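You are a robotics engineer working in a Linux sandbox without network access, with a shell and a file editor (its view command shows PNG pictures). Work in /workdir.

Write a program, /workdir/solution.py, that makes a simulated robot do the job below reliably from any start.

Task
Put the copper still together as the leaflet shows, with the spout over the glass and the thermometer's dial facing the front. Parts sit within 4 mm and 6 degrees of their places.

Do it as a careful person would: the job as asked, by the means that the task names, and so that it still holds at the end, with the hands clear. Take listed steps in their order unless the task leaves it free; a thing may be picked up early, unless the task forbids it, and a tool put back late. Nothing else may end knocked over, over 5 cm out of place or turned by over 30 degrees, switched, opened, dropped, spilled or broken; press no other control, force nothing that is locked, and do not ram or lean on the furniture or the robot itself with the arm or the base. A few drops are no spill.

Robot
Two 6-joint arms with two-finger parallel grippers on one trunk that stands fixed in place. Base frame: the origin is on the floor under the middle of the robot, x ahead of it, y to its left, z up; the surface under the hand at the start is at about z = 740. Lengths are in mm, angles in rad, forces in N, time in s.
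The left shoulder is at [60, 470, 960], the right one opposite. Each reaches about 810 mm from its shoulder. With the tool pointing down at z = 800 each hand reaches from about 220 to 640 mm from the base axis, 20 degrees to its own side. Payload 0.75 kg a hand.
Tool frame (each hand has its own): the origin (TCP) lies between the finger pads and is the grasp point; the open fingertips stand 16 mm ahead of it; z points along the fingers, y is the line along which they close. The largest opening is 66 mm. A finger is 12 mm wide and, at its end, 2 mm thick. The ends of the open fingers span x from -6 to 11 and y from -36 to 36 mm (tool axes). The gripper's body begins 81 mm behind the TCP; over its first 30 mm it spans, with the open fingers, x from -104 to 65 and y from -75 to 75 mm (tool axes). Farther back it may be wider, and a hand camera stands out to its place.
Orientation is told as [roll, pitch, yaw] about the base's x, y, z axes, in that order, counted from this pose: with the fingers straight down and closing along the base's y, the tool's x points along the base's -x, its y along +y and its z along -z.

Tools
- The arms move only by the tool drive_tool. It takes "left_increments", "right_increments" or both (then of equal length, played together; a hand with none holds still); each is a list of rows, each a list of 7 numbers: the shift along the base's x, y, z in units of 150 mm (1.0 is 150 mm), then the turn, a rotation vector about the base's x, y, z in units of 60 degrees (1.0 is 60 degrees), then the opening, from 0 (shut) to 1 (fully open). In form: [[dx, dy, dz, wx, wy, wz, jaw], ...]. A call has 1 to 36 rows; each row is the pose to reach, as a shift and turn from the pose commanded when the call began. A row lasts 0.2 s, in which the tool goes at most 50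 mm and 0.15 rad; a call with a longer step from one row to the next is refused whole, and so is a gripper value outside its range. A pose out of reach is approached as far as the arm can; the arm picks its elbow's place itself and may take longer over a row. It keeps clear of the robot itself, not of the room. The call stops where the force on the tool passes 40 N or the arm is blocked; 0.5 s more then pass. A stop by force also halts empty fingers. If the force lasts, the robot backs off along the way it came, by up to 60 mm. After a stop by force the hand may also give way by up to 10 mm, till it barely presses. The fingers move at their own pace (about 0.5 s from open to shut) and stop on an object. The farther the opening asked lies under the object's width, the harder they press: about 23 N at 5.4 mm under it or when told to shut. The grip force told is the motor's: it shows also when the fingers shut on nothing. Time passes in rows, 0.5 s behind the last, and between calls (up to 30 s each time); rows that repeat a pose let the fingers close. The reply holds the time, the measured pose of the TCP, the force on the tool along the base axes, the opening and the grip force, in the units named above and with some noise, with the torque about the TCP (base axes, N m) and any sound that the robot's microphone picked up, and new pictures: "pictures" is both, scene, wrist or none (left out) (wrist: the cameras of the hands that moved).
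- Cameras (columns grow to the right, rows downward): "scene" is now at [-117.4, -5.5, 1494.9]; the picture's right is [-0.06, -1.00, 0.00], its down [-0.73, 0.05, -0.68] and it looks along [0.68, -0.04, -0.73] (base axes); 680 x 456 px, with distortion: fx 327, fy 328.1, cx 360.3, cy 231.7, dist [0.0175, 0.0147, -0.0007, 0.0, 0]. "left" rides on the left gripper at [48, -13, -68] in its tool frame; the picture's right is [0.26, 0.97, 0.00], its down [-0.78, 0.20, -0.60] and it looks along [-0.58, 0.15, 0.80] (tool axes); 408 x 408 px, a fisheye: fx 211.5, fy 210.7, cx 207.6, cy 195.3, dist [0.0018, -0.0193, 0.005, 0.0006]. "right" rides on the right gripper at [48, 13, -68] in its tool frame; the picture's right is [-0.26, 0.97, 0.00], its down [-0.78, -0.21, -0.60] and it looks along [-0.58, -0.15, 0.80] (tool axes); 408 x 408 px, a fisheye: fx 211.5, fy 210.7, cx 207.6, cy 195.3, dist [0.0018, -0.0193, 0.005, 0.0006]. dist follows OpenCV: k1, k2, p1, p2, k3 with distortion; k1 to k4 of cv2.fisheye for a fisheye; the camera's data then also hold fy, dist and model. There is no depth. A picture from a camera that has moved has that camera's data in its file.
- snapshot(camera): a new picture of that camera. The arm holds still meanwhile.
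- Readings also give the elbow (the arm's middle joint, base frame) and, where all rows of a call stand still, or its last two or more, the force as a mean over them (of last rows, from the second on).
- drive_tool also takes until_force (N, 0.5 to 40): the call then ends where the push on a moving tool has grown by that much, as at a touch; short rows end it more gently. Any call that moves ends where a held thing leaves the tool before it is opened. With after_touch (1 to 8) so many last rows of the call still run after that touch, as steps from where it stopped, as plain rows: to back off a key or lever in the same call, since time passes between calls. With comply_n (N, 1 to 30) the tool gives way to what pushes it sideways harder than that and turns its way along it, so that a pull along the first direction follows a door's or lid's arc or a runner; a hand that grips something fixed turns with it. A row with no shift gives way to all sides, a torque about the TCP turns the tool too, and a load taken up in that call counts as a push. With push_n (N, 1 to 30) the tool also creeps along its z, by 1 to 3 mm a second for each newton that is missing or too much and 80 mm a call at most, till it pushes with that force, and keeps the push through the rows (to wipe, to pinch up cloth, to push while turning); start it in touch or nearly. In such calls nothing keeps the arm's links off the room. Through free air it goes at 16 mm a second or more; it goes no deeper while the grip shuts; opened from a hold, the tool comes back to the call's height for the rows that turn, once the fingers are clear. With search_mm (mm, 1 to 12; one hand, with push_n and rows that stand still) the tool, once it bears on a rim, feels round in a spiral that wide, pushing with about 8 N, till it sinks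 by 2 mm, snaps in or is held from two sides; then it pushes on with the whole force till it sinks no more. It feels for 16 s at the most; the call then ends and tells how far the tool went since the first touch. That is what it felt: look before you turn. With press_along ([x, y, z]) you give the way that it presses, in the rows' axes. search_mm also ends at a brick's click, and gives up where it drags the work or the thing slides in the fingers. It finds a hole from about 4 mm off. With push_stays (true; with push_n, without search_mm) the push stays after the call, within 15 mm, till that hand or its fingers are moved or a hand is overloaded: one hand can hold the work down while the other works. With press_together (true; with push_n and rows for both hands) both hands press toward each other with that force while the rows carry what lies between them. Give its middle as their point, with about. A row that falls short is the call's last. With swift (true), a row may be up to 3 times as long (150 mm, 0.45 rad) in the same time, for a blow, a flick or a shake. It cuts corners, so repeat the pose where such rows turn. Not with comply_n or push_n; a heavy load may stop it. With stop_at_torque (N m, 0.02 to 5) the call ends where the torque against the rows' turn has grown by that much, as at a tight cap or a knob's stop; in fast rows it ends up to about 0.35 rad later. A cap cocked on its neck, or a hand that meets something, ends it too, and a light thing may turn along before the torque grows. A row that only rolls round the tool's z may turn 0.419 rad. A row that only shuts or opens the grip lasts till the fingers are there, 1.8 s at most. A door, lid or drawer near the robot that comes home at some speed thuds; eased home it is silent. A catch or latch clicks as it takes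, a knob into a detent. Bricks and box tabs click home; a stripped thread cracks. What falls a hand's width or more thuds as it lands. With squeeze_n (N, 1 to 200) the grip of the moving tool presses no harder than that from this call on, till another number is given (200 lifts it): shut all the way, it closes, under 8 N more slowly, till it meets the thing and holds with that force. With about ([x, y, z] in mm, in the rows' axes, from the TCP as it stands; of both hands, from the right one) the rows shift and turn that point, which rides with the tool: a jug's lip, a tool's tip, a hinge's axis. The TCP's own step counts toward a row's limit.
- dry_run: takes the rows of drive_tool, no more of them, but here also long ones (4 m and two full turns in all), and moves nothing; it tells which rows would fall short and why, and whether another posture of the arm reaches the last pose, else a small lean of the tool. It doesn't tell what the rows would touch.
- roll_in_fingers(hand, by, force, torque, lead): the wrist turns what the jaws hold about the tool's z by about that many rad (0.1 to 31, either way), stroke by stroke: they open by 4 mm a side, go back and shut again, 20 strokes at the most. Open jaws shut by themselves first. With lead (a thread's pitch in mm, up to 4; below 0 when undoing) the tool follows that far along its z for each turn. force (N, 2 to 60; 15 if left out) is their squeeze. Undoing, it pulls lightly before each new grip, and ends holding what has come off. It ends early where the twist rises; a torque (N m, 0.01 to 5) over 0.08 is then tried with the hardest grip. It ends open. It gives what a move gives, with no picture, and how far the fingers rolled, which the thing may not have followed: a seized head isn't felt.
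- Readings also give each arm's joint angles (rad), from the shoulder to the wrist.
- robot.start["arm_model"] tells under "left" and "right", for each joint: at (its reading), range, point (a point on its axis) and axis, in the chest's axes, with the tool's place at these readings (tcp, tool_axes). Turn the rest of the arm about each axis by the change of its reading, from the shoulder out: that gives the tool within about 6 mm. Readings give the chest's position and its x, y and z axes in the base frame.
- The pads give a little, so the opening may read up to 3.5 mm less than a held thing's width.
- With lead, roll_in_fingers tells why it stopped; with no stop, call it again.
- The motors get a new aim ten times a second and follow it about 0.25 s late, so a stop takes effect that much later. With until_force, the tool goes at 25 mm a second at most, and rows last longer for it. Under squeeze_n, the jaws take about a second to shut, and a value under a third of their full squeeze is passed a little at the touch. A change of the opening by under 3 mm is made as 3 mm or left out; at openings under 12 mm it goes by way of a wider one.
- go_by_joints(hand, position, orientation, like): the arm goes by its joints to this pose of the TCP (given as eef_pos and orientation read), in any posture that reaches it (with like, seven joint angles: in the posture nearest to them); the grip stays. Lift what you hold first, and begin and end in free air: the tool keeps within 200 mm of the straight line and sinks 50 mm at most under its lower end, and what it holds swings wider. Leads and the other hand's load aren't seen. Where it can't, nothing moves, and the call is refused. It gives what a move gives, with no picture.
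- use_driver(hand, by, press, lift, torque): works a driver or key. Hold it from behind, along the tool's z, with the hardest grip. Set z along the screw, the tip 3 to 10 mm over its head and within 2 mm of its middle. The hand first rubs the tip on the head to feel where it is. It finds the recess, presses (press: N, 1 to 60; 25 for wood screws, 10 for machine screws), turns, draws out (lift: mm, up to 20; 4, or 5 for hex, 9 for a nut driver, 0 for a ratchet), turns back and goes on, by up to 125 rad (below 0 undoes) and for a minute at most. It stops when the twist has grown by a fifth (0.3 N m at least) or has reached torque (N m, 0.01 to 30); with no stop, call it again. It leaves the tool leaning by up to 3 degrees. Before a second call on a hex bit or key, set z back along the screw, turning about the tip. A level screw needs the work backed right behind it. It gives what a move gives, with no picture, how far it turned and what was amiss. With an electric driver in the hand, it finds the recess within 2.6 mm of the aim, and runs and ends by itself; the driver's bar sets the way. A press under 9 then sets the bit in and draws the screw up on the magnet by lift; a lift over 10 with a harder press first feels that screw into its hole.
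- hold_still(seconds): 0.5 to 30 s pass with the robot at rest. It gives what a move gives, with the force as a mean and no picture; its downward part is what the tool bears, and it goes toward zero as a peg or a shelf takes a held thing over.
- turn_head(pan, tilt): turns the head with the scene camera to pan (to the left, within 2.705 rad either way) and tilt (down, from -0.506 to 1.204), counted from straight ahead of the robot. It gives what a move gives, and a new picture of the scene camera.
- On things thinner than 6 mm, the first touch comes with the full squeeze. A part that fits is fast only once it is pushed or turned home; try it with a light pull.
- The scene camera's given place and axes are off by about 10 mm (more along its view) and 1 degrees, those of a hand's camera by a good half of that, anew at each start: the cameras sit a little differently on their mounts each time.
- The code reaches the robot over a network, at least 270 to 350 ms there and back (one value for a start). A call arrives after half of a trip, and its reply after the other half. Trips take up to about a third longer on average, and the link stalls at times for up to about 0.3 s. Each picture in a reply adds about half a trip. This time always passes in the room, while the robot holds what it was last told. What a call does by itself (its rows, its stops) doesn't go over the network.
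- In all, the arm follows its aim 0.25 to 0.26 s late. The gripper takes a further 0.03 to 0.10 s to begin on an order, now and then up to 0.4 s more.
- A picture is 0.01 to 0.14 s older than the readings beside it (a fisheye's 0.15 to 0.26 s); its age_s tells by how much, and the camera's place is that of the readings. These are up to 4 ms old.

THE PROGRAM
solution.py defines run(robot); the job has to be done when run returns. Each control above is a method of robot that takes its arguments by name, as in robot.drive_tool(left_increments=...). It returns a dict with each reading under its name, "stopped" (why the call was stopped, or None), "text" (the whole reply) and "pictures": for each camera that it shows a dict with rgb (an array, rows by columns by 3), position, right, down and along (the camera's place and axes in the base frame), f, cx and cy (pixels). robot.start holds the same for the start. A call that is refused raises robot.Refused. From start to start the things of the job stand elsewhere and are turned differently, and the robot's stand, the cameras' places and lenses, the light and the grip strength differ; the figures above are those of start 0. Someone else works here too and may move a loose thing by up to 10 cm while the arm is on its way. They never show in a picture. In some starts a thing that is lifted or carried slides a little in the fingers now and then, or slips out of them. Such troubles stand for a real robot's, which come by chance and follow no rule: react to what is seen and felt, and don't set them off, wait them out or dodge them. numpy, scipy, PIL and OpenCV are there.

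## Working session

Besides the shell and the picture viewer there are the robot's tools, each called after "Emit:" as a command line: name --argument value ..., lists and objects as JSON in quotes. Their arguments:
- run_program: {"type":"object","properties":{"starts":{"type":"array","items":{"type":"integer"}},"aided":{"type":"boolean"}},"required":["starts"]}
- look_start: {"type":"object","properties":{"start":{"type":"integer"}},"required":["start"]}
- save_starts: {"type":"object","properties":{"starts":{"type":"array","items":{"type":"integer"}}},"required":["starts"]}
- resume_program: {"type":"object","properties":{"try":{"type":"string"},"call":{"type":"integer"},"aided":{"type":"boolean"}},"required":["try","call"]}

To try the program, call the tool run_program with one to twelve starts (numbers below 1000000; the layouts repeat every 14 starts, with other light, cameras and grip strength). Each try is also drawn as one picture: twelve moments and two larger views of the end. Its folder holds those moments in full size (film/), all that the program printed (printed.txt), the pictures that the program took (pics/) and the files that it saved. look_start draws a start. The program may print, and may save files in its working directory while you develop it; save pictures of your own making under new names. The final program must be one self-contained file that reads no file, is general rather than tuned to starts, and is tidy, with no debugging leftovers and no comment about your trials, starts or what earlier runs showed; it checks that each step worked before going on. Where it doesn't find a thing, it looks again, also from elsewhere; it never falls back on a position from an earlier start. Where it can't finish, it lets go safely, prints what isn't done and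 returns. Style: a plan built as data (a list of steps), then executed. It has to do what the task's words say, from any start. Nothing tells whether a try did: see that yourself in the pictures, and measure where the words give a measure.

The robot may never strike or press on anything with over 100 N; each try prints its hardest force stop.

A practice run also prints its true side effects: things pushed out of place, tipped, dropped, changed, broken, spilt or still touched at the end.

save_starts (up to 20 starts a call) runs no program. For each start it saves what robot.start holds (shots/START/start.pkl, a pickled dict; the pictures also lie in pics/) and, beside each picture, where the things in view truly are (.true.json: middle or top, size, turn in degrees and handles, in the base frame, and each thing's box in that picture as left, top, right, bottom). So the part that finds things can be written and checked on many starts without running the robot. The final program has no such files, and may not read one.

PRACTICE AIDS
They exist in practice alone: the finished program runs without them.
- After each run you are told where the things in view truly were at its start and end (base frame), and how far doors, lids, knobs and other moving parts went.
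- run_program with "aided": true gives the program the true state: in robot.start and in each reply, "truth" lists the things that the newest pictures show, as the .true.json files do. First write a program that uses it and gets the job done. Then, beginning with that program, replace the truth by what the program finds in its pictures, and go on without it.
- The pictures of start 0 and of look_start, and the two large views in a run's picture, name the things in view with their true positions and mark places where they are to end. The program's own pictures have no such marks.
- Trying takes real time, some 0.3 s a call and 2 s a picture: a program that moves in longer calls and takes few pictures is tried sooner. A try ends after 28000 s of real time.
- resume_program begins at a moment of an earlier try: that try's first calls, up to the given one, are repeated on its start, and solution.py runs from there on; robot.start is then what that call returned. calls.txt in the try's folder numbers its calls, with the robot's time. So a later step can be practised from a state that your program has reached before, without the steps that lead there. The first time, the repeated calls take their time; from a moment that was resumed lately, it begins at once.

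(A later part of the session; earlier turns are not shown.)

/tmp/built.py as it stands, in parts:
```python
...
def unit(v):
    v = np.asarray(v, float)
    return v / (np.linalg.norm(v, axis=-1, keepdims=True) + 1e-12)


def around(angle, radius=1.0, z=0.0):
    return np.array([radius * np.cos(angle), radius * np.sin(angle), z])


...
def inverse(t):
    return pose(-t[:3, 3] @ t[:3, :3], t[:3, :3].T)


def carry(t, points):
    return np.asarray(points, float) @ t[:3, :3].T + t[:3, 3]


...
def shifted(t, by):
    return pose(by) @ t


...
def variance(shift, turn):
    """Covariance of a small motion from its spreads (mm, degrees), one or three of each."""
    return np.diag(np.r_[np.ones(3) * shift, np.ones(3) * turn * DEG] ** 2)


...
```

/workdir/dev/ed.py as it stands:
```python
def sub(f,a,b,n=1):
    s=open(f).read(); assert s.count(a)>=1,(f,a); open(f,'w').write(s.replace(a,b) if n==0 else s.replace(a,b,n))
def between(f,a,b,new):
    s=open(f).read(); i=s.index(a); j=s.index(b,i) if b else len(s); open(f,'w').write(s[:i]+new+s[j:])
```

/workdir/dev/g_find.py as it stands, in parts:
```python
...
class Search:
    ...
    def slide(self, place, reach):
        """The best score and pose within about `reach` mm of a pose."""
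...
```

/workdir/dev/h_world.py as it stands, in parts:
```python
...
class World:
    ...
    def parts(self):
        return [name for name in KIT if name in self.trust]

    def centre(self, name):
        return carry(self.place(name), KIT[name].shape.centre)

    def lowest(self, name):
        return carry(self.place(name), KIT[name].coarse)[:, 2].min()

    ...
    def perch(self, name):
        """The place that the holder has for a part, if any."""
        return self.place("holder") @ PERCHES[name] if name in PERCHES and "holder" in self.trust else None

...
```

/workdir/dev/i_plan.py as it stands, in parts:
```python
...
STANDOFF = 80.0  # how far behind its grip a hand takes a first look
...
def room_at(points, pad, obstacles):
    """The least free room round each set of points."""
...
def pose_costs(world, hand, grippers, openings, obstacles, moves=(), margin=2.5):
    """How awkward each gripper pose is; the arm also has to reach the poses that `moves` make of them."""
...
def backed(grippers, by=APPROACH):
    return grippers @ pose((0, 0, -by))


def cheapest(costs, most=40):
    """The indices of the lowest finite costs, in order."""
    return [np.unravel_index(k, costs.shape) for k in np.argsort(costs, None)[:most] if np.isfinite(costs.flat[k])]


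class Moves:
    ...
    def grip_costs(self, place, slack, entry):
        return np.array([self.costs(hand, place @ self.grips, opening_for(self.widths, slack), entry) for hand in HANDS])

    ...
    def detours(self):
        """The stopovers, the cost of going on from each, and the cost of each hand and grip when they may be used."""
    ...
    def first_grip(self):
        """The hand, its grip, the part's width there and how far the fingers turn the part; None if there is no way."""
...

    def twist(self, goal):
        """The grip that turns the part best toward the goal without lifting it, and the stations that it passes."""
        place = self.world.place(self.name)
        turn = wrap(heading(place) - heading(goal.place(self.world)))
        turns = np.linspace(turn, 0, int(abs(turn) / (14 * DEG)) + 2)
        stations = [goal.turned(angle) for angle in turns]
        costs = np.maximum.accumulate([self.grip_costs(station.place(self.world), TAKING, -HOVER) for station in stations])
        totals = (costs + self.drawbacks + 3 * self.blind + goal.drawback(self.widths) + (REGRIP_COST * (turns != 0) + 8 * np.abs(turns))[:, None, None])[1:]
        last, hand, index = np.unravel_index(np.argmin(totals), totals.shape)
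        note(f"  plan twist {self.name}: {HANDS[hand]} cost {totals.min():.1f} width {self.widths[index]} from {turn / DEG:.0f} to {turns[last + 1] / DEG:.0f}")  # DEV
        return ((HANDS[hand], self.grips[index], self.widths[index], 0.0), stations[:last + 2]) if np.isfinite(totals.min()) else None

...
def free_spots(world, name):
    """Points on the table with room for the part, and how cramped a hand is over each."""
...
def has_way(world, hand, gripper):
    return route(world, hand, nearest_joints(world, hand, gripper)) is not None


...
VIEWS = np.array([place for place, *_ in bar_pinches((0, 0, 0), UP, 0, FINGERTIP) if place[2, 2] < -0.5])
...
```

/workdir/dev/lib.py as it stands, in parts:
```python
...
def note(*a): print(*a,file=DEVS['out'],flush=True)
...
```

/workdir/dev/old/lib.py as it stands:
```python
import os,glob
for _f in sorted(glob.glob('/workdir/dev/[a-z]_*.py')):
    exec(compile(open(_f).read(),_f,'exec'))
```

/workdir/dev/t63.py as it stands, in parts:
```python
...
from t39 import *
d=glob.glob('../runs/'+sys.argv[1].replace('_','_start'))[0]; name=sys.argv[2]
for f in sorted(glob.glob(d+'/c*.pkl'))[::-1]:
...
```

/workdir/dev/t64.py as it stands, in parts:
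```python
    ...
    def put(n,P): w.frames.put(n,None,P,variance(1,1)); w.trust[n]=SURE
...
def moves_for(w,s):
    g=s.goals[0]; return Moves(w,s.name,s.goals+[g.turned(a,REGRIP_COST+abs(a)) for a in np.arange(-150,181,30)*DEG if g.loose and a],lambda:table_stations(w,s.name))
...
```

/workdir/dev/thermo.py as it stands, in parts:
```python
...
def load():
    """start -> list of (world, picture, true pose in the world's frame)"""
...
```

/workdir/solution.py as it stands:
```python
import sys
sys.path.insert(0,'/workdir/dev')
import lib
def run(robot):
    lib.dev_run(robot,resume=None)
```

```bash
cd /workdir/dev; cat h_world.py
```

```text
# ---------------------------------------------------------------- what the robot knows

ROUGH, SEEN, SURE = range(3)  # how well a part's pose is known
DIAL_MARKS = 0.06  # unevenness of the light on a face from which it counts as the dial
PERCHES = {"pipe": pose((-27.5, 0, 12)), "thermometer": pose((94, 0, 46.5))}  # in the holder
WELL = pose((-40, 0, 116))  # the thermometer's place in the pipe


def on_table(part, place, shift, turn):
    """Covariance of a part's pose when it may lie anywhere near, but flat on the table."""
    spin = 0 if part.symmetry == ROUND and place[2, 2] > 0.99 else turn
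    return told_in(pose(rot=place[:3, :3].T), variance((shift, shift, 0.3), (0.2, 0.2, spin)))


class World:
    """The arms, the cameras and the parts, with their poses kept up to date from pictures."""

    def __init__(self, robot):
        self.robot, self.frames = robot, Frames()
        self.arms = {hand: Arm(robot, hand) for hand in HANDS}
        self.mounts, self.synced, self.trust = {}, {}, {}
        self.table, self.picture, self.touched = None, None, set()
        self.shunned = {hand: [] for hand in HANDS}  # poses of each gripper at which something went wrong
        self.album, self.lead, self.dial_odds = [], 0.0, 0.0  # the views of the thermometer, and what they tell
        self.frames.put("scene camera", None, np.eye(4), variance((8, 8, 12), 1.0))
        for hand, arm in self.arms.items():
            chain = [(f"{hand} stand", variance(6, 0.6))]
            chain += [(f"{hand} joint {k}", variance(0, 2.2 * np.eye(3)[axis])) for k, (_, axis) in enumerate(JOINTS)]
            chain += [(f"{hand} flange", variance(3, 1.5)), (hand, SWAY), (f"{hand} camera", MOUNT)]
            for (name, cov), parent in zip(chain, [None] + [name for name, _ in chain]):
                self.frames.put(name, parent, np.eye(4), cov)
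            self.mounts[hand] = inverse(arm.tool) @ Picture(robot.start["pictures"][hand]).told
            self.frames.given[f"{hand} stand"] = pose(SHOULDER[hand])
            self.frames.given[f"{hand} flange"] = pose(FINGERS_AT + (0, 0, WRIST_TO_TCP))
            self.frames.given[f"{hand} camera"] = pose(-FINGERS_AT) @ self.mounts[hand]
            self.synced[hand] = arm.joints
            self.sync(hand)

    def place(self, name):
        return self.frames.place(name)

    def parts(self):
        return [name for name in KIT if name in self.trust]

    def centre(self, name):
        return carry(self.place(name), KIT[name].shape.centre)

    def lowest(self, name):
        return carry(self.place(name), KIT[name].coarse)[:, 2].min()

    def held(self, hand):
        return next((name for name in self.parts() if self.frames.parent[name] == hand), None)

    def sync(self, hand):
        joints = self.arms[hand].joints
        self.frames.fade(hand, np.exp(-np.abs(joints - self.synced[hand]).max() / 0.4), SWAY)
        self.synced[hand] = joints
        for k, angle in enumerate(joints):
            self.frames.given[f"{hand} joint {k}"] = link(k, angle)

    def calibration(self, hand):
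        """What lies before and behind the nominal arm, and the offsets of its joints."""
        own = self.frames.own
        before = self.place(f"{hand} stand") @ pose(-SHOULDER[hand])
        behind = pose(FINGERS_AT) @ own[f"{hand} flange"] @ own[hand]
        return before, behind, np.array([rot_log(own[f"{hand} joint {k}"][:3, :3]).sum() for k in range(6)])

    def joints_for(self, hand, grippers):
        before, behind, offsets = self.calibration(hand)
        return joints_for(hand, inverse(before) @ grippers @ inverse(behind)) - offsets

    def grippers_at(self, hand, path):
        before, behind, offsets = self.calibration(hand)
        return before @ tool_at(hand, path + offsets) @ behind

    def shape(self, name):
        return jaws(round(4 * self.arms[name].width) / 4) if name in HANDS else KIT[name].shape

    def bodies(self, eye, but=None):
        """The posed shapes that may show in a camera."""
        bodies = [(self.shape(name), self.place(name)) for name in (*self.parts(), *HANDS) if name != but]
        return bodies + [(PLATFORM, np.eye(4))] + [(PALM, self.place(hand)) for hand in HANDS if eye != f"{hand} camera"]

    def obstacles(self, but=None):
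        things = [(KIT[name].shape, self.place(name)) for name in self.parts() if name != but]
        return things + [(PLATFORM, np.eye(4))]

    def snapshot(self, camera):
        reply = self.robot.snapshot(camera=camera)
        picture = Picture(reply["pictures"][camera])
        picture.eye, picture.seen, picture.missed, self.picture = f"{camera} camera", {}, set(), picture
        if camera in HANDS:
            self.arms[camera].joints = joints_for(camera, picture.told @ inverse(self.mounts[camera]))
            self.sync(camera)
        else:
            self.frames.given[picture.eye] = picture.told
        dev_shot(self, picture, reply)  # DEV
        return picture

    def fit(self, picture, name, looseness=0.0, start=None):
        cov = self.frames.spread(name, picture.eye) + looseness
        others = self.bodies(picture.eye, name)
        return Fit(picture, self.place(picture.eye), self.shape(name), others, self.place(name), cov, start)

    def accept(self, picture, name, fit):
        dev_fit(self, picture, name, fit)  # DEV
        self.frames.update(name, picture.eye, inverse(self.place(picture.eye)) @ fit.place, fit.weight, fit.pull)
        picture.seen[name] = fit
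        if name == "thermometer" and picture.fisheye:
            self.read_dial(picture)

    def track(self, picture, name, may_jump=False):
        """Corrects a pose from the picture, and notes in it whether the thing showed where it was expected."""
        fit, held = self.fit(picture, name), self.frames.parent[name] in HANDS
        if may_jump and (held or fit.support < 0.55 or fit.surprise > MOST_SURPRISE):
            jump = variance(4, 6) if KIT[name].pinches else on_table(KIT[name], self.place(name), 5, 3)
            jump = self.slip(name, 4, 7) if held else jump
            loose = self.fit(picture, name, jump)
            if loose.support > max(fit.support + (0.08 if held else 0.15), FIRM_SUPPORT) or fit.surprise > MOST_SURPRISE:
                note("      jump", name, f"{fit.support:.2f} {fit.surprise:.1f} -> {loose.support:.2f}", untwist(inverse(self.place(name)) @ loose.place) / (1, 1, 1, DEG, DEG, DEG))  # DEV
                self.frames.loosen(name, jump)
                fit = loose
        if fit.support > GOOD_SUPPORT and fit.surprise < MOST_SURPRISE:
            spun = may_jump and KIT[name].axis is not None and (held or KIT[name].telltale) and self.spin(picture, name, fit)
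            return self.accept(picture, name, spun or fit)
        dev_miss(self, picture, name, fit)  # DEV
        if fit.count > (20 if held else 80) and picture.fisheye and not POOR_SUPPORT < fit.support <= GOOD_SUPPORT:
            picture.missed.add(name)

    def find_fingers(self, hand, views):
        """Learns where a hand's camera sits from pictures of its fingers, each paired with their shape at that time."""
        eye = f"{hand} camera"

        def fits(place, cov):
            return [Fit(picture, self.place(eye), shape, [], place, cov) for picture, shape in views]

        starts = [self.place(hand) @ pose(shift) for shift in itertools.product((-10, 0, 10), repeat=3)]
        found = sorted((fit for start in starts for fit in fits(start, variance(5, 0.3))), key=lambda fit: -fit.support)
        best = max((fit.place for fit in found[:36]), key=lambda place: sum(fit.support for fit in fits(place, variance(0.7, 0.1))))
        note("      fingers", [round(fit.support, 2) for fit in fits(best, variance(0.7, 0.1))], untwist(inverse(self.place(hand)) @ best) / (1, 1, 1, DEG, DEG, DEG))  # DEV
        self.frames.put(eye, hand, inverse(best @ self.frames.given[eye]) @ self.place(eye), variance(1.5, 0.6), self.frames.given[eye])

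    def spin(self, picture, name, fit):
        """Looks for the spout, handles, well or stem of a part of which only the body shows; returns a better fit, if there is one."""
        axis, camera, others = KIT[name].axis, self.place(picture.eye), self.bodies(picture.eye, name)
        if fit.turn_votes(axis) > (-1.5 if name == "thermometer" else TURN_VOTES):
            return None
        places = [fit.place @ axis @ pose(rot=rot_z(a)) @ inverse(axis) for a in np.arange(-48, 49, 8) * DEG]
        best = max((Fit(picture, camera, KIT[name].shape, others, place, told_in(axis, variance(0.3, (0.4, 0.4, 4)))) for place in places),
                   key=lambda trial: trial.turn_votes(axis))
        if DEVS["verbose"]: note("      spin?", name, f"{fit.turn_votes(axis):.1f} -> {best.turn_votes(axis):.1f}", untwist(inverse(self.place(name)) @ best.place)[3:] / DEG)  # DEV
        if best.turn_votes(axis) < max(fit.turn_votes(axis) + 5, TURN_VOTES) or best.support < fit.support - 0.03:
            return None
        note("      spin", name, f"{fit.turn_votes(axis):.1f} -> {best.turn_votes(axis):.1f}", untwist(inverse(self.place(name)) @ best.place) / (1, 1, 1, DEG, DEG, DEG))  # DEV
        self.frames.restart(name, inverse(self.place(name)) @ best.place, told_in(axis, variance(0.5, (1, 1, 5))))
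        return best

    def slip(self, name, shift, turn):
        """Covariance of a held part's pose when it shifts and turns that much where it is pinched."""
        return told_in(self.frames.between(self.frames.parent[name], name) @ PINCH, variance(shift, turn))

    def swing(self, picture, name):
        """Looks for a held part that has swung round between the fingers."""
        hand = self.frames.parent[name]
        pinch, camera, others = self.place(hand) @ PINCH, self.place(picture.eye), self.bodies(picture.eye, name)
        places = [pinch @ pose(rot=rot_y(a)) @ inverse(pinch) @ self.place(name) for a in np.arange(-108, 109, 12) * DEG]
        fit = max((Fit(picture, camera, KIT[name].shape, others, place, self.slip(name, 5, 6)) for place in places),
                  key=lambda fit: fit.support * min(fit.count, 60))
        note("      swing", name, f"{fit.support:.2f}", untwist(inverse(self.place(name)) @ fit.place) / (1, 1, 1, DEG, DEG, DEG))  # DEV
        if fit.support > FIRM_SUPPORT:
            self.frames.put(name, hand, inverse(self.place(hand)) @ fit.place, self.slip(name, 5, 6))
            self.accept(picture, name, fit)
            picture.missed.discard(name)

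    def perch(self, name):
        """The place that the holder has for a part, if any."""
        return self.place("holder") @ PERCHES[name] if name in PERCHES and "holder" in self.trust else None

    def stacked(self, name):
        """Whether a part sits on the base, or is the base with parts on it."""
        return any(self.frames.parent[other] == "base" for other in (self.parts() if name == "base" else [name]))

    def possible(self, name, place):
        """Whether the table or the holder can bear a part in this pose. The leaflet faces the robot; a laden base isn't turned round."""
        if name == "leaflet":
            return place[0, 0] > 0.5
        if name == "base" and self.stacked(name):
            return gap(place, self.place(name))[1] < 90 * DEG
        if self.perch(name) is None or self.fallen(name):
            return True
        if carry(place, KIT[name].cloud)[:, 2].min() > TABLE_Z + 6:
            return np.linalg.norm((self.perch(name) - place)[:2, 3]) < 22
        return np.any(np.abs(carry(inverse(self.place("holder")), place[:3, 3]))[:2] > (117, 32))

    def fallen(self, name):
        """Whether a part may have tipped over or come to lie on something."""
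        return name in self.touched and len(KIT[name].pinches) > 0

    def search(self, picture, name, area, rests, loose, refuted, bearers=()):
        """The likeliest pose of a part in the area: its merit, the pose before the fit, its covariance and the fit."""
        part, camera, others = KIT[name], self.place(picture.eye), self.bodies(picture.eye, name)
        search = Search(picture, camera, others, self.table, part, area, carry(rests[0], part.shape.centre)[2])
        found = [(score, place) for score, place in search.candidates(rests, 3 if loose else 6, refuted, bearers)
                 if self.possible(name, place)]
        top = max([score for score, _ in found], default=0)

        def examine(place):
            cov = variance(15, 12) if loose else on_table(part, place, 30, 15)
            self.frames.put("guess", None, place, cov)
            fit = Fit(picture, camera, part.shape, others, place, self.frames.spread("guess", picture.eye), place)
            merit = fit.support + (0.4 if picture.fisheye else 1.0) * search.slide(fit.place, 0)[0] / top
            dev_trial(name, merit, place, fit)  # DEV
            return merit, place, cov, fit

        trials = [examine(place) for score, place in found[:20 if loose else 10] if score > max(0.3 * top, 0)]
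        if trials and part.symmetry != ROUND and part.pinches and not loose:
            _, place, _, fit = max(trials, key=lambda trial: trial[0])
            for _, spun in search.spins(fit.place):
                trials.append(examine(pose((*spun[:2, 3], place[2, 3]), rot_z(heading(spun @ inverse(place))) @ place[:3, :3])))
        return max(trials, key=lambda trial: trial[0], default=None)

    def search_faint(self, picture, area, refuted):
        """Like `search`, for the thermometer, whose edges only stand out over several pictures."""
        part, picture.camera, picture.others = KIT["thermometer"], self.place(picture.eye), self.bodies(picture.eye, "thermometer")
        self.album = [*self.album[-5:], picture]
        charts = [Chart(view, view.camera, view.others, self.table, area, TABLE_Z + 12, 3) for view in self.album]
        spots = charts[0].spots(sum(chart.roundness(view) for chart, view in zip(charts, self.album)), 17, 6, refuted)
        starts = [shifted(part.rests[k], (*spot, 0)) for spot in spots for k in (0, 1, 3)]
        hosts = {"holder": PERCHES["thermometer"], "thermometer": np.eye(4)} | ({"pipe": WELL} if "thermometer" in self.touched else {})
        starts += [self.place(name) @ local for name, local in hosts.items() if self.trust.get(name)]
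        place, count, rival = poll(self.album, part, starts or part.rests[:1], self.obstacles("thermometer"))
        self.lead, cov = count - rival, variance(2, 5) if "thermometer" in self.touched else on_table(part, place, 2, 8)
        self.frames.put("guess", None, place, cov)
        note(f"      poll {len(self.album)} views {count:.0f}/{rival:.0f}", err("thermometer", place))  # DEV
        return count, place, cov, Fit(picture, picture.camera, part.shape, picture.others, place, self.frames.spread("guess", picture.eye), place)

    def find(self, picture, name, centre=None, reach=0.0, refuted=()):
        """Searches the table, or the area round `centre`, for a part and tracks it; tells whether it showed."""
        part, area = KIT[name], self.table if centre is None else centre[:2] + np.array([[-reach], [reach]])
        fallen, faint = self.fallen(name), name == "thermometer"
        aloft = fallen and centre is not None and centre[2] > TABLE_Z + 75
        bearers = self.obstacles(name) if fallen and not aloft else ()
        if faint:
            best = self.search_faint(picture, area, refuted)
        else:
            perched = [shifted(part.rests[0], PERCHES[name][:3, 3] * UP)] if self.perch(name) is not None else []
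            rests = part.rests if fallen else part.rests[:1]
            best = None if aloft else self.search(picture, name, area, rests + perched, False, refuted, bearers)
        if fallen and (best is None or best[3].support < (0.5 if faint else 0.8)):
            rests = [shifted(rest, UP * (centre[2] - carry(rest, part.shape.centre)[2] if aloft else 6)) for rest in part.tumbles]
            other = self.search(picture, name, area, rests, True, refuted, bearers)
            if best is None or other and other[3].support > best[3].support + 0.1 and other[3].votes > best[3].votes:
                best = other
        if best is None or best[3].support < (GOOD_SUPPORT if faint else FIRM_SUPPORT if picture.fisheye else GOOD_SUPPORT / 3):
            return False
        _, place, cov, fit = best
        alike = part.likest(fit.place, self.place(name)) if name in self.trust else None
        near = alike is not None and np.all(np.less(gap(alike, self.place(name)), (6, 20 * DEG) if faint else (40, 30 * DEG)))
        again = self.fit(picture, name, start=alike) if near else picture.seen.get(name)
        if again and (near or not fit.shows_turn):
            holds = again.surprise < MOST_SURPRISE and again.support > fit.support - (0.15 if faint or not near else 0.04)
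        else:
            holds = again and fallen and again.votes > fit.votes
        if not holds:
            self.forget(name)
            self.frames.put(name, None, place, cov)
            self.accept(picture, name, fit)
        elif name not in picture.seen:
            self.accept(picture, name, again)
        self.trust[name] = max(self.trust.get(name, ROUGH), SEEN if picture.fisheye else ROUGH)
        return True

    def turn_shows(self, name):
        part, fit = KIT[name], self.picture.seen.get(name)
        return bool(fit) and (part.symmetry == ROUND or fit.shows_turn and not (part.telltale and fit.turn_votes(part.axis) < TURN_VOTES))

    def settled(self, name):
        """Whether the newest picture leaves no doubt about which way a part is turned."""
        turns = np.diag(self.frames.spread(name, self.picture.eye))[3:5 if KIT[name].symmetry == ROUND else 6]
        if name == "thermometer":
            plain = self.dial_odds > 1 and (self.frames.parent[name] or len(self.album) > (2 if self.lead > 6 else 4))
            turns = turns[2:] if self.frames.parent[name] else turns
        else:
            plain = self.turn_shows(name)
        return plain and turns.max() < ((1.5 if self.frames.parent[name] else 4) * DEG) ** 2

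    def roofed(self, name):
        """Whether a part stands under the pot, where it hardly shows and can't get away."""
        if name not in ("burner", "trivet") or self.frames.parent[name] != "base" or not self.trust.get("pot"):
            return False
        over = self.place("pot")[:3, 3] - self.place(name)[:3, 3]
        return np.hypot(*over[:2]) < 20 and over[2] > 30

    def doubt(self, *names, level=SEEN):
        for name in names:
            if name in self.trust and not self.roofed(name):
                self.trust[name] = min(self.trust[name], SEEN if self.frames.parent[name] else level)

    def doubt_near(self, point, reach):
        near = [name for name in self.parts() if name != "leaflet" and self.frames.parent[name] not in HANDS
                and np.linalg.norm((self.centre(name) - point)[:2]) < reach + KIT[name].shape.radius]
        self.doubt(*near)
        self.touched.update(near)

    def forget(self, name):
        self.trust.pop(name, None)
        if name == "thermometer":
            self.dial_odds = 0.0

    def drop(self, name):
        """Reckons with a part having fallen straight down from where it was last known to be."""
        place, falls = self.place(name), np.arange(0, max(self.lowest(name) - TABLE_Z, 0) + 2, 2.0)
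        room = room_at(carry(place, KIT[name].coarse) - falls[:, None, None] * UP, 0, self.obstacles(name))
        self.forget(name)
        self.frames.put(name, None, shifted(place, -falls[np.argmax(room < 2)] * UP), variance(100, 90))
        self.trust[name] = ROUGH
        self.doubt_near(self.centre(name), 120)

    def jostle(self, *names):
        """Allows for these things having shifted a little at a touch."""
        for name in set(names):
            self.frames.loosen(name, variance(0.3, 0.3) if KIT[name].pinches else on_table(KIT[name], self.place(name), 0.5, 0.2) / 2)

    def pin_stem(self):
        """Turns the estimate of a thermometer that stands in the well about its middle, till the stem is in the well too."""
        if not (self.trust.get("thermometer") and self.trust.get("pipe")):
            return
        middle, foot = carry(self.frames.between("thermometer", "pipe"), (0, 0, 0)), carry(WELL, (0, 0, -29))
        turn = turn_onto(UP, -carry(self.frames.between("pipe", "thermometer"), foot))
        if np.abs(middle - WELL[:3, 3]).max() < 5 and turn[2, 2] > np.cos(14 * DEG):
            self.frames.own["thermometer"] = self.frames.own["thermometer"] @ pose(rot=turn)

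    def read_dial(self, picture):
        """Tells the thermometer's dial from its plain back by the marks on it, and turns the estimate to suit."""
        camera, place = self.place(picture.eye), self.place("thermometer")
        eye = carry(inverse(place), camera[:3, 3])
        x, z = np.mgrid[-13:13.1, -13:13.1].reshape(2, -1)
        face = np.c_[x, np.full(len(x), 5.6 * np.sign(eye[1])), z][np.hypot(x, z) < 13.2]
        pixels, rays = picture.project(carry(inverse(camera) @ place, face)), carry(place, face) - camera[:3, 3]
        depth = cast_all(self.bodies(picture.eye, "thermometer"), camera[:3, 3], unit(rays))[0]
        shown = picture.inside(pixels) & (depth > np.linalg.norm(rays, axis=1))
        size = shown.mean() * abs(unit(eye)[1]) * (150 / np.linalg.norm(eye)) ** 2
        if shown.mean() < 0.9 or abs(unit(eye)[1]) < 0.35 or size < 0.25:
            return
        light = np.log(picture.sample(pixels[shown])[:, 1] + 14)
        trend = np.c_[face[shown], face[shown] ** 2]
        marks = np.std(light - trend @ np.linalg.lstsq(trend, light, rcond=None)[0])
        self.dial_odds += np.clip(2 * np.log(marks / DIAL_MARKS), -1.5, 1.5) * -np.sign(eye[1])
        note(f"      dial marks {marks:.3f} size {size:.2f} side {np.sign(eye[1])} odds {self.dial_odds:.1f}", dev_side(self, picture))  # DEV
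        if self.dial_odds < 0:
            self.frames.respin("thermometer", pose(rot=rot_z(np.pi)))
            self.dial_odds *= -1

    def prominence(self, picture, name):
        """How large a part shows in a picture, roughly."""
        points = carry(self.frames.between(name, picture.eye), KIT[name].coarse)
        shown = picture.inside(picture.project(points), 12).mean()
        return shown, np.sqrt(shown) * KIT[name].shape.radius / np.linalg.norm(points, axis=1).mean()

    def look(self, hand, *focus):
        """Takes a picture with a hand's camera and corrects all that shows in it; returns the names of those things.
        The things in `focus` may have jumped, but of those that sit on the base only the first."""
        picture, held = self.snapshot(hand), self.held(hand)
        if held:
            self.frames.loosen(held, self.slip(held, 0.3, 0.5))
            self.track(picture, held, True)
            if held not in picture.seen:
                self.swing(picture, held)
        elif (fit := self.fit(picture, hand)).support > FINGER_SUPPORT and fit.surprise < MOST_SURPRISE:
            self.accept(picture, hand, fit)
        sizes = {name: self.prominence(picture, name) for name in self.parts() if name not in ("leaflet", held)}
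        for name in sorted(sizes, key=lambda name: -sizes[name][1]):
            shown, size = sizes[name]
            if self.trust[name] > ROUGH and (size > 0.09 or name in focus):
                self.track(picture, name, name in (focus[:1] if self.frames.parent[name] == "base" else focus))
                if name in picture.missed and (shown > 0.9 or name in focus):
                    self.doubt(name)
            elif name not in (*self.touched, *focus, "thermometer") and shown > (0.85 if KIT[name].pinches else 0.55) and size > 0.12:
                self.find(picture, name, self.centre(name), 60)
        self.pin_stem()
        dev_looked(self, picture, picture.seen, focus)  # DEV
        return picture.seen

    def overview(self, names, refuted=()):
        """Roughly places these parts from a picture of the whole table; returns those that showed."""
        picture = self.snapshot("scene")
        if self.table is None:
            self.table = table_corners(picture, self.place(picture.eye))
        for name in self.parts():
            if self.trust[name] == SURE and self.frames.parent[name] not in HANDS:
                self.track(picture, name)
        found = []
        for name in names:
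            perch = None if name in self.touched or refuted else self.perch(name)
            if self.find(picture, name, None if perch is None else perch[:3, 3], 40, refuted):
                found.append(name)
        dev_looked(self, picture, picture.seen, list(names))  # DEV
        return found
```

```bash
cd /workdir/dev; sed -n 60,162p e_arm.py; cat lib.py; cat stub.sh; cat job3.py | head -40
```

```text
def stray(a, b):
    """How one or many poses `b` differ from `a`: the shift in the base's axes and the turn in the tool's."""
    return np.concatenate([b[..., :3, 3] - a[:3, 3], rot_log(a[:3, :3].T @ b[..., :3, :3])], -1)


def jacobian(hand, joints):
    return stray(tool_at(hand, joints), tool_at(hand, joints + 1e-4 * np.eye(6))).T / 1e-4


class Arm:
    """Drives one arm along joint paths, making up for the lag that friction and weight give each joint."""

    def __init__(self, robot, hand):
        self.robot, self.hand, self.opening = robot, hand, MAX_OPENING
        self.read(robot.start)
        self.play, self.sides = JOINT_PLAY.copy(), np.zeros(6)
        self.aim = tool_at(hand, self.aim_for(self.joints))
        self.doubt = np.diag(np.r_[np.zeros(6), 0.12 * JOINT_PLAY] ** 2)  # covariance of the aim and of each joint's play
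        self.doubt[:6, :6] = variance(4, 1)

    def read(self, reply):
        roll, pitch, yaw = reply[f"{self.hand}_orientation"]
        self.tool = pose(reply[f"{self.hand}_eef_pos"], rot_z(yaw) @ rot_y(pitch) @ rot_x(roll) @ FINGERS_DOWN)
        self.joints, self.width = joints_for(self.hand, self.tool), reply[f"{self.hand}_width"]
        self.overstretched = reply[f"{self.hand}_joint angles"][3] < CRANK
        self.propped = reply[f"{self.hand}_contact_force"][2] > TOUCH
        self.reply = reply  # DEV

    def aim_for(self, joints):
        """What the joints have to be told so as to come to rest at these angles."""
        levers = -jacobian(self.hand, joints)[2]
        lag = self.sides * self.play - JOINT_SAG * levers
        lag[1] += 16e-6 * self.sides[1] * (levers[1] - 500) - 0.0147 * np.sin(joints[1] + CRANK) - 0.0076
        return joints + lag

    def forget_aim(self):
        self.aim = self.tool
        self.doubt[:6, :6] += variance(12, 2)

    def follow(self, path, speed=30.0, free=True, **options):
        """Goes through the joint angles of `path` at `speed` mm a row; tells whether nothing stopped it."""
        if self.overstretched:
            self.bend_elbow()
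        start, aims, paces = self.joints, [joints_for(self.hand, self.aim)], []
        for last, joints in zip([start, *path], path):
            self.sides = np.where(np.abs(joints - last) > JOINT_STEP, np.sign(joints - last), self.sides)
            aims += [self.aim_for(last), self.aim_for(joints)]
            paces += [40.0, speed]
        rows = [row for a, b, pace in zip(aims, aims[1:], paces) for row in self.rows_between(a, b, pace)]
        done = self.drive([*rows, tool_at(self.hand, aims[-1])], **options)
        dev_follow(self, start, path, aims, None, done, free)  # DEV
        if done and free and not self.propped:
            self.learn(self.joints - start, path[-1] - last)
        return done

    def rows_between(self, a, b, pace):
        marks = tool_at(self.hand, np.linspace(a, b, 7))
        far, turn = 6 * np.max([gap(*pair) for pair in zip(marks, marks[1:])], 0)
        count = np.ceil(max(far / pace, max(turn, np.abs(b - a).max()) / min(pace / 200, 0.13)) - 0.03)
        return tool_at(self.hand, np.linspace(a, b, int(count) + 1)[1:])

    def drive(self, rows, **options):
        while rows:
            turns = [gap(self.aim, row)[1] for row in rows[:36]]
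            count = next((k for k, turn in enumerate(turns) if turn > 2.8), len(turns))
            steps = [[*map(float, (row[:3, 3] - self.aim[:3, 3]) / 150),
                      *map(float, rot_log(row[:3, :3] @ self.aim[:3, :3].T) / (60 * DEG)),
                      float(self.opening / MAX_OPENING)] for row in rows[:count]]
            reply = self.robot.drive_tool(**{f"{self.hand}_increments": steps}, **options)
            self.read(reply)
            self.aim, rows = rows[count - 1], rows[count:]
            if reply["stopped"] or "out of reach" in reply["text"]:
                note("STOP", self.hand, reply["stopped"], [t for t in reply["text"].split("\n") if "reach" in t])  # DEV
                self.forget_aim()
                return False
        return True

    def learn(self, way, last_leg):
        """Corrects the tracked aim and each joint's play from where the joints came to rest."""
        far = np.abs(way).max()
        sliding = np.where(far > 0.3, np.abs(last_leg) > 0.02, way * self.sides > 0.003)
        noise = np.where(sliding, JOINT_NOISE * (1 + min(far, 0.5)), self.play)
        lever = jacobian(self.hand, self.joints)
        rows = np.c_[np.eye(6), -lever * self.sides * sliding]
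        self.doubt[:6, :6] += variance(0.2 + min(far, 1), 0.03 + 0.1 * min(far, 1))
        gain = self.doubt @ rows.T @ np.linalg.inv(rows @ self.doubt @ rows.T + lever * noise ** 2 @ lever.T + variance(0.5, 0.17))
        step = gain @ stray(self.aim, tool_at(self.hand, self.aim_for(self.joints)))
        self.doubt -= gain @ rows @ self.doubt
        self.aim = pose(self.aim[:3, 3] + step[:3], self.aim[:3, :3] @ rot_exp(step[3:6]))
        self.play = np.clip(self.play + step[6:], 0.4 * JOINT_PLAY, 1.6 * JOINT_PLAY)

    def bend_elbow(self):
        """Brings the elbow back when it has swung through straight."""
        roll, pitch, yaw = Rotation.from_matrix(self.tool[:3, :3] @ FINGERS_DOWN).as_euler("xyz")
        self.read(self.robot.go_by_joints(hand=self.hand, position=self.tool[:3, 3].tolist(), orientation=[roll, pitch, yaw],
                                          like=np.insert(self.joints, 2, 0).tolist()))
        self.forget_aim()

    def set_jaws(self, opening, squeeze=FULL_SQUEEZE):
        self.opening = np.clip(opening, 0, MAX_OPENING)
        self.drive([self.aim] * 2, squeeze_n=squeeze)
        self.doubt[2, 2] += 1.5 ** 2
import os,glob,pickle,time
os.environ.setdefault('OPENBLAS_NUM_THREADS','1')
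DEVS=dict(out=None,shots=[],truth={},verbose=False,clock=0,save=False,n=0,calls=0,raw=[],follows=[],checks={},resume=None)
def note(*a): print(*a,file=DEVS['out'],flush=True)
for _f in sorted(glob.glob('/workdir/dev/[a-z]_*.py')):
    exec(compile(open(_f).read(),_f,'exec'))
cv2.setNumThreads(1)
np.set_printoptions(precision=1,suppress=True,linewidth=200)
NAMES={'still base':'base','spirit burner':'burner','iron trivet':'trivet','copper pot':'pot','onion head':'head','tasting glass':'glass','cooling bucket':'bucket','swan neck pipe':'pipe','pipe holder':'holder','dial thermometer':'thermometer'}
CEN=dict(base=(0,0,39.5),burner=(0,0,18),trivet=(0,3.5,29),pot=(0,0,44),head=(0,0,39),glass=(0,0,24),bucket=(20.5,0,52),pipe=(0,0,47.5),holder=(0,0,30),thermometer=(0,0,-8.5))
def true_pose(t):
    n=NAMES[t['name']]; R=rot_z(t['yaw']*DEG)
    if n=='thermometer' and t['tilt']>80: R=R@rot_x((90 if t['yaw'] in(-32,-52,-5) else -90)*DEG)
    elif n=='thermometer' and t['tilt']>40: R=R@rot_y((-1 if t['yaw']==-107 else 1)*t['tilt']*DEG)
    return n,pose(np.array(t['centre'])-R@CEN[n],R)
def take_truth(reply):
    for t in reply.get('truth') or []:
        if t['name'] in NAMES: DEVS['truth'][NAMES[t['name']]]=t
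def err(name,place):
    t=DEVS['truth'].get(name)
    if t is None: return '-'
    T=true_pose(t)[1]; place=KIT[name].likest(place,T)
    return f"{carry(place,CEN[name])-t['centre']} yaw {wrap(heading(place)-heading(T))/DEG:.1f} tilt {np.arccos(np.clip(place[2,2],-1,1))/DEG:.1f}/{t['tilt']}"
import copy
def dev_shot(w,picture,reply):
    take_truth(reply); DEVS['n']+=1; picture.n=DEVS['n']; picture.marks=[]; picture.log=[]
    if DEVS['save']:
        d=dict(reply['pictures'][picture.eye.split()[0]]); d['rgb']=cv2.imencode('.png',d['rgb'])[1]
        st={k:v for k,v in w.__dict__.items() if k not in('robot','arms','picture','album')}
        pickle.dump(dict(pic=d,eye=picture.eye,state=st,truth=dict(DEVS['truth']),arms={h:(a.joints,a.width) for h,a in w.arms.items()}),open(f'w{picture.n:03d}.pkl','wb'))
def restore(f):
    d=pickle.load(open(f,'rb')); w=World.__new__(World); w.__dict__.update(d['state'])
    class A: pass
    w.arms={}
    for h,(j,wd) in d['arms'].items(): a=A(); a.joints,a.width=j,wd; w.arms[h]=a
    d['pic']['rgb']=cv2.imdecode(d['pic']['rgb'],1); p=Picture(d['pic']); p.eye=d['eye']; p.marks=[]; p.log=[]; p.n=0; p.seen={}; p.missed=set(); w.picture=p; w.album=[]; DEVS['truth']=d['truth']; w.snapshot=lambda c:p
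    return w,p
def dev_fit(w,picture,name,fit):
    e=fit.edges; px=picture.project(carry(inverse(w.place(picture.eye))@fit.place@inverse(fit.at),e.points))
    picture.marks.append((name,px,e.support(np.sum((px-e.pixels)*e.normal,1),1.)))
    picture.log.append(f'{name[:4]} {fit.support:.2f}/{fit.surprise:.1f}'+('' if name in HANDS or KIT[name].symmetry==ROUND or fit.shows_turn else '~')+(f'v{fit.turn_votes(KIT[name].axis):.0f}' if name in('pot','bucket','thermometer','pipe') else ''))
def dev_miss(w,picture,name,fit):
    if fit.count: picture.log.append(f'{name[:4].upper()}! {fit.support:.2f}/{fit.surprise:.1f}'); picture.marks.append((name,fit.edges.pixels,np.zeros(len(fit.edges))-1))
def dev_looked(w,picture,seen,focus):
    note(f'   #{picture.n} c{DEVS["calls"]} {picture.eye[0]}',' '.join(picture.log),*([focus[0],err(focus[0],w.place(focus[0]))] if focus and focus[0] in w.parts() else []))
    if DEVS['save']: cv2.imwrite(f'v{picture.n:03d}.jpg',drawn(picture))
def dev_trial(name,score,place,fit):
    if DEVS['verbose']>1: note(f'        trial {name} {score:.2f} sup {fit.support:.2f} n {fit.count}',fit.place[:3,3],err(name,fit.place))
def dev_side(w,picture):
    t=DEVS['truth'].get('thermometer')
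    return '' if t is None else 'true: '+('dial' if carry(inverse(true_pose(t)[1]),w.place(picture.eye)[:3,3])[1]<0 else 'back')
def dev_seat(name):
    t=DEVS['truth']
    if name not in t or 'base' not in t: return ''
    T=inverse(true_pose(t['base'])[1])@true_pose(t[name])[1]
    return f"true {T[:3,3]} yaw {heading(T)/DEG:.0f} tilt {t[name]['tilt']}"
def drawn(picture,scale=2):
    im=cv2.resize(picture.rgb[:,:,::-1].astype(np.uint8),None,fx=scale,fy=scale,interpolation=cv2.INTER_CUBIC)
    for name,px,s in picture.marks:
        for u,v in zip(px,s): cv2.circle(im,tuple((((u+.5)*scale-.5)*8).round().astype(int)),5,(0,255,0) if v>.3 else (255,0,255) if v>=0 else (0,0,255),-1,cv2.LINE_AA,3)
    return np.ascontiguousarray(im[::-1,::-1]) if picture.fisheye else im
def dev_follow(arm,start,path,aims,moved,done,free):
    w=DEVS.get('worker')
    DEVS['follows'].append(dict(hand=arm.hand,call=DEVS['calls'],start=start,path=np.array(path),aims=np.array(aims),moved=moved,sides=arm.sides.copy(),play=arm.play.copy(),end=arm.joints,done=done,free=free,held=w and w.world.held(arm.hand)))
def dev_check(name,text):
    if DEVS['checks'].get(name) is None or DEVS.get('final'): note('  check',name,text,dev_seat(name))
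    DEVS['checks'][name]=text
def dev_checkpoint(worker,step):
    DEVS['worker']=worker; DEVS['checks'].pop(getattr(step,'name',None),None)
    note(f'STEP c{DEVS["calls"]} t{DEVS["clock"]:.0f}',step.text,'unsure:',[n for n in KIT if worker.world.trust.get(n)!=SURE and n!='leaflet'])
    if DEVS['save']:
        objs=[worker,worker.world,*worker.world.arms.values()]; r=worker.robot; pic=worker.world.picture; worker.world.picture=None; worker.world.album=[]
        for o in objs: o.robot=None
        for a in worker.world.arms.values(): a.reply=None
        pickle.dump((worker,DEVS['n'],DEVS['calls'],DEVS['truth']),open(f'c{DEVS["calls"]:03d}.pkl','wb'))
        for o in objs: o.robot=r
        worker.world.picture=pic
        pickle.dump((DEVS['raw'],DEVS['follows']),open('raw.pkl','wb'))
def dev_resume(worker):
    if not DEVS['resume']: return worker
    r=worker.robot; worker,DEVS['n'],DEVS['calls'],DEVS['truth']=pickle.load(open(DEVS['resume'],'rb'))
    for o in [worker,worker.world,*worker.world.arms.values()]: o.robot=r
    for k,v in Worker(r).__dict__.items(): worker.__dict__.setdefault(k,v)
    for k,v in World(r).__dict__.items(): worker.world.__dict__.setdefault(k,v)
    return worker
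class Spy:
    def __init__(s,r):
        s.r=r; s.start=r.start; s.Refused=r.Refused
        if DEVS['resume']: s.start=pickle.load(open(os.path.dirname(DEVS['resume'])+'/start.pkl','rb'))
        pickle.dump(dict(s.start),open('start.pkl','wb'))
    def __getattr__(s,k):
        def f(**kw):
            if time.time()-DEVS['t0']>DEVS['cap'] or os.path.exists('/workdir/dev/ABORT'): raise RuntimeError('dev time cap')
            r=getattr(s.r,k)(**kw); DEVS['calls']+=1; take_truth(r); DEVS['clock']=r.get('clock',DEVS['clock'])
            DEVS['raw'].append((DEVS['calls'],k,kw,{a:b for a,b in r.items() if a not in('pictures','truth','text')}))
            snd=[l for l in r.get('text','').split('\n') if 'sound' in l.lower() or 'heard' in l.lower()]
            if snd: note('SOUND',DEVS['calls'],snd)
            return r
        return f
def dev_run(robot,job=None,resume=None):
    import traceback
    DEVS['t0']=time.time(); DEVS['cap']=3300; DEVS['out']=open('out.txt','w'); DEVS['save']=True; DEVS['resume']=resume and '/workdir/runs/'+resume; take_truth(robot.start); t=time.time()
    try:
        (job or run)(Spy(robot))
        DEVS['final']=True
        if not job: [s.done(DEVS['worker']) for s in PLAN]
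    except Exception: traceback.print_exc(file=DEVS['out']); print('CRASH')
    pickle.dump((DEVS['raw'],DEVS['follows']),open('raw.pkl','wb'))
    note('END clock',DEVS['clock'],'real',round(time.time()-t),'cpu',round(time.process_time()))
#!/bin/bash
# usage: stub.sh [resume file]
R=None; [ -n "$1" ] && R="'$1'"
cat > /workdir/solution.py <<EOF
import sys
sys.path.insert(0,'/workdir/dev')
import lib
def run(robot):
    lib.dev_run(robot,resume=$R)
EOF
import lib
from lib import *
def job(robot):
    lib.run(robot); wk=DEVS['worker']; w=wk.world; DEVS['final']=True; ok=[s.done(wk) for s in PLAN]; DEVS['final']=False
    note('RUN DONE',all(ok),'clock',DEVS['clock'],'real',round(time.time()-DEVS['t0']))
    if not all(ok): return
    g=PLAN[-2].goals[0]; sets=[(1,0),(1,3),(3,3),(-1,0)]; o=int(os.getcwd().split('start')[1])
    for k in range(o,o+8):
        if time.time()-DEVS['t0']>2500: break
        lib.REST,lib.SOFT=sets[k%4]
        try:
            wk.turn_in_place('thermometer',g); a=offs(w); ok=wk.confirm('thermometer')
            note('EXP',sets[k%4],dev_seat('thermometer'),'est',a,ok and offs(w),'bucket',dev_seat('bucket').split('yaw')[1])
            if not ok: wk.account('thermometer')
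        except Hitch as h: note('HITCH',h); break
    wk.put_away(); wk.park(*HANDS)
def offs(w):
    T=inverse(w.place('pipe')@WELL)@w.place('thermometer'); return f"{T[:2,3]} {np.hypot(*T[:2,3]):.1f} yaw {heading(w.frames.between('thermometer','base'))/DEG:.1f}"
```

```bash
cd /workdir/dev; cat > e1.py <<'E'
from ed import *
sub('i_plan.py','''    def twist(self, goal):''','''    def slide(self):
        """For a part that can't be gripped: a hand, its pose with the shut fingertips on the part,
        and the way to slide the part out into the open; None if there is none."""
        world, part, place = self.world, KIT[self.name], self.world.place(self.name)
        points, (spots, cramp), onward = carry(place, part.cloud), free_spots(world, self.name), self.detours[2] + self.drawbacks
        if world.frames.parent[self.name] or world.perched(self.name) or np.isinf(onward).all():
            return None
        ways = np.array([around(a, far) for a in np.arange(0, 360, 30) * DEG for far in (35, 70)])
        outline = np.maximum(carry(place, part.coarse), (-np.inf, -np.inf, world.lowest(self.name) + 6))
        rooms = np.array([room_at(outline + share * ways[:, None], 0, self.obstacles) for share in np.linspace(0, 1, 6)])

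        def awkwardness(way):
            remote = np.min(np.linalg.norm(spots - points.mean(0) - way, axis=1) + 3 * cramp)
            return remote + 20 * min((self.grip_costs(shifted(place, way), TAKING, 12.0) + onward).min(), onward.min() + 20)

        for way in sorted(ways[rooms.min(0) > np.minimum(rooms[0], 5) - 1], key=awkwardness):
            ahead = (points - points.mean(0) - 8 * unit(way))[:, :2]
            top = points[np.argmax(points[:, 2] - 0.2 * np.linalg.norm(ahead, axis=1))]
            grippers = shifted(backed(VIEWS, FINGERTIP), top + UP)
            costs = np.array([sum(pose_costs(world, hand, shifted(grippers, share * way), np.zeros(len(VIEWS)), self.obstacles, [backed])
                                  for share in (0, 0.5, 1)) for hand in HANDS])
            for hand, index in cheapest(costs, 3):
                if has_way(world, HANDS[hand], backed(grippers[index], STANDOFF)):
                    note(f"  plan slide {self.name}: {HANDS[hand]} way {way} awkward {awkwardness(way):.0f} cost {costs[hand, index] / 3:.1f} tilt {np.arccos(-grippers[index][2, 2]) / DEG:.0f} top {top}")  # DEV
                    return HANDS[hand], inverse(place) @ grippers[index], way
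        return None

    def twist(self, goal):''')
sub('h_world.py','''    def stacked(self, name):''','''    def perched(self, name):
        return self.perch(name) is not None and gap(self.perch(name), self.place(name))[0] < 10

    def stacked(self, name):''')
E
PYTHONPATH=. python e1.py; cat > t67.py <<'E'
# drag plan in a saved state: t67.py run name
from t64 import *
d=glob.glob('../runs/'+sys.argv[1].replace('_','_start'))[0]; name=sys.argv[2]
for f in sorted(glob.glob(d+'/c*.pkl'))[::-1]:
    worker=pickle.load(open(f,'rb'))[0]; w=worker.world
    if name in w.trust: break
DEVS['truth']=pickle.load(open(f,'rb'))[3]; DEVS['out']=sys.stdout; w.shunned={h:[] for h in HANDS}
print(f,err(name,w.place(name)),w.place(name)[:3].ravel(), {n:w.centre(n)[:2].round().tolist() for n in w.parts()})
s=[s for s in PLAN[1:-1] if s.name==name][0]
for _ in range(3):
    t=time.time(); m=moves_for(w,s)
    if m.first_grip(): break
    r=m.slide(); print('took',round(time.time()-t))
    if not r: break
    w.frames.put(name,None,shifted(w.place(name),r[2]),variance(1,1))
E
(timeout 500 python t67.py 027_116 thermometer & timeout 500 python t67.py 027_125 pipe > /tmp/o2; wait; cat /tmp/o2)
```

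```text
../runs/027_start116/c489.pkl [-4.2 -1.5  0.1] yaw -0.1 tilt 90.8/90 [   0.9    0.    -0.5  689.5   -0.5   -0.    -0.9 -144.8   -0.     1.    -0.   745.9] {'leaflet': [844.0, -67.0], 'base': [440.0, -24.0], 'pot': [524.0, -34.0], 'bucket': [367.0, -17.0], 'head': [525.0, -35.0], 'holder': [652.0, -321.0], 'burner': [526.0, -33.0], 'glass': [310.0, -12.0], 'trivet': [522.0, -31.0], 'pipe': [456.0, -26.0], 'thermometer': [694.0, -138.0]}
  plan slide thermometer: right way [-60.6 -35.    0. ] awkward 560 cost 3.6 tilt 40 top [ 683.8 -146.5  752.1]
took 11
  plan slide thermometer: right way [-70.   0.   0.] awkward 236 cost 0.2 tilt 16 top [ 622.3 -177.7  752.2]
took 9
  plan thermometer: right cost 7.2 of 7.2 (direct 7.2) width 33.4 swivel 0 tilt 25
../runs/027_start125/c449.pkl [ 9.  11.1  0.6] yaw 1.2 tilt 90.3/93 [   0.3   -0.     0.9  571.1   -0.9   -0.     0.3 -154.5   -0.    -1.    -0.   748.8] {'leaflet': [822.0, -17.0], 'base': [354.0, -65.0], 'pot': [364.0, 20.0], 'bucket': [345.0, -140.0], 'head': [364.0, 20.0], 'holder': [660.0, -268.0], 'burner': [364.0, 21.0], 'glass': [339.0, -196.0], 'trivet': [364.0, 23.0], 'pipe': [616.0, -139.0], 'thermometer': [641.0, -405.0]}
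  plan slide pipe: right way [-70.   0.   0.] awkward 367 cost 0.2 tilt 24 top [ 633.1 -131.5  754.5]
took 14
  plan pipe: right cost 16.1 of 16.1 (direct inf) width 13.3 swivel 0 tilt 17
```

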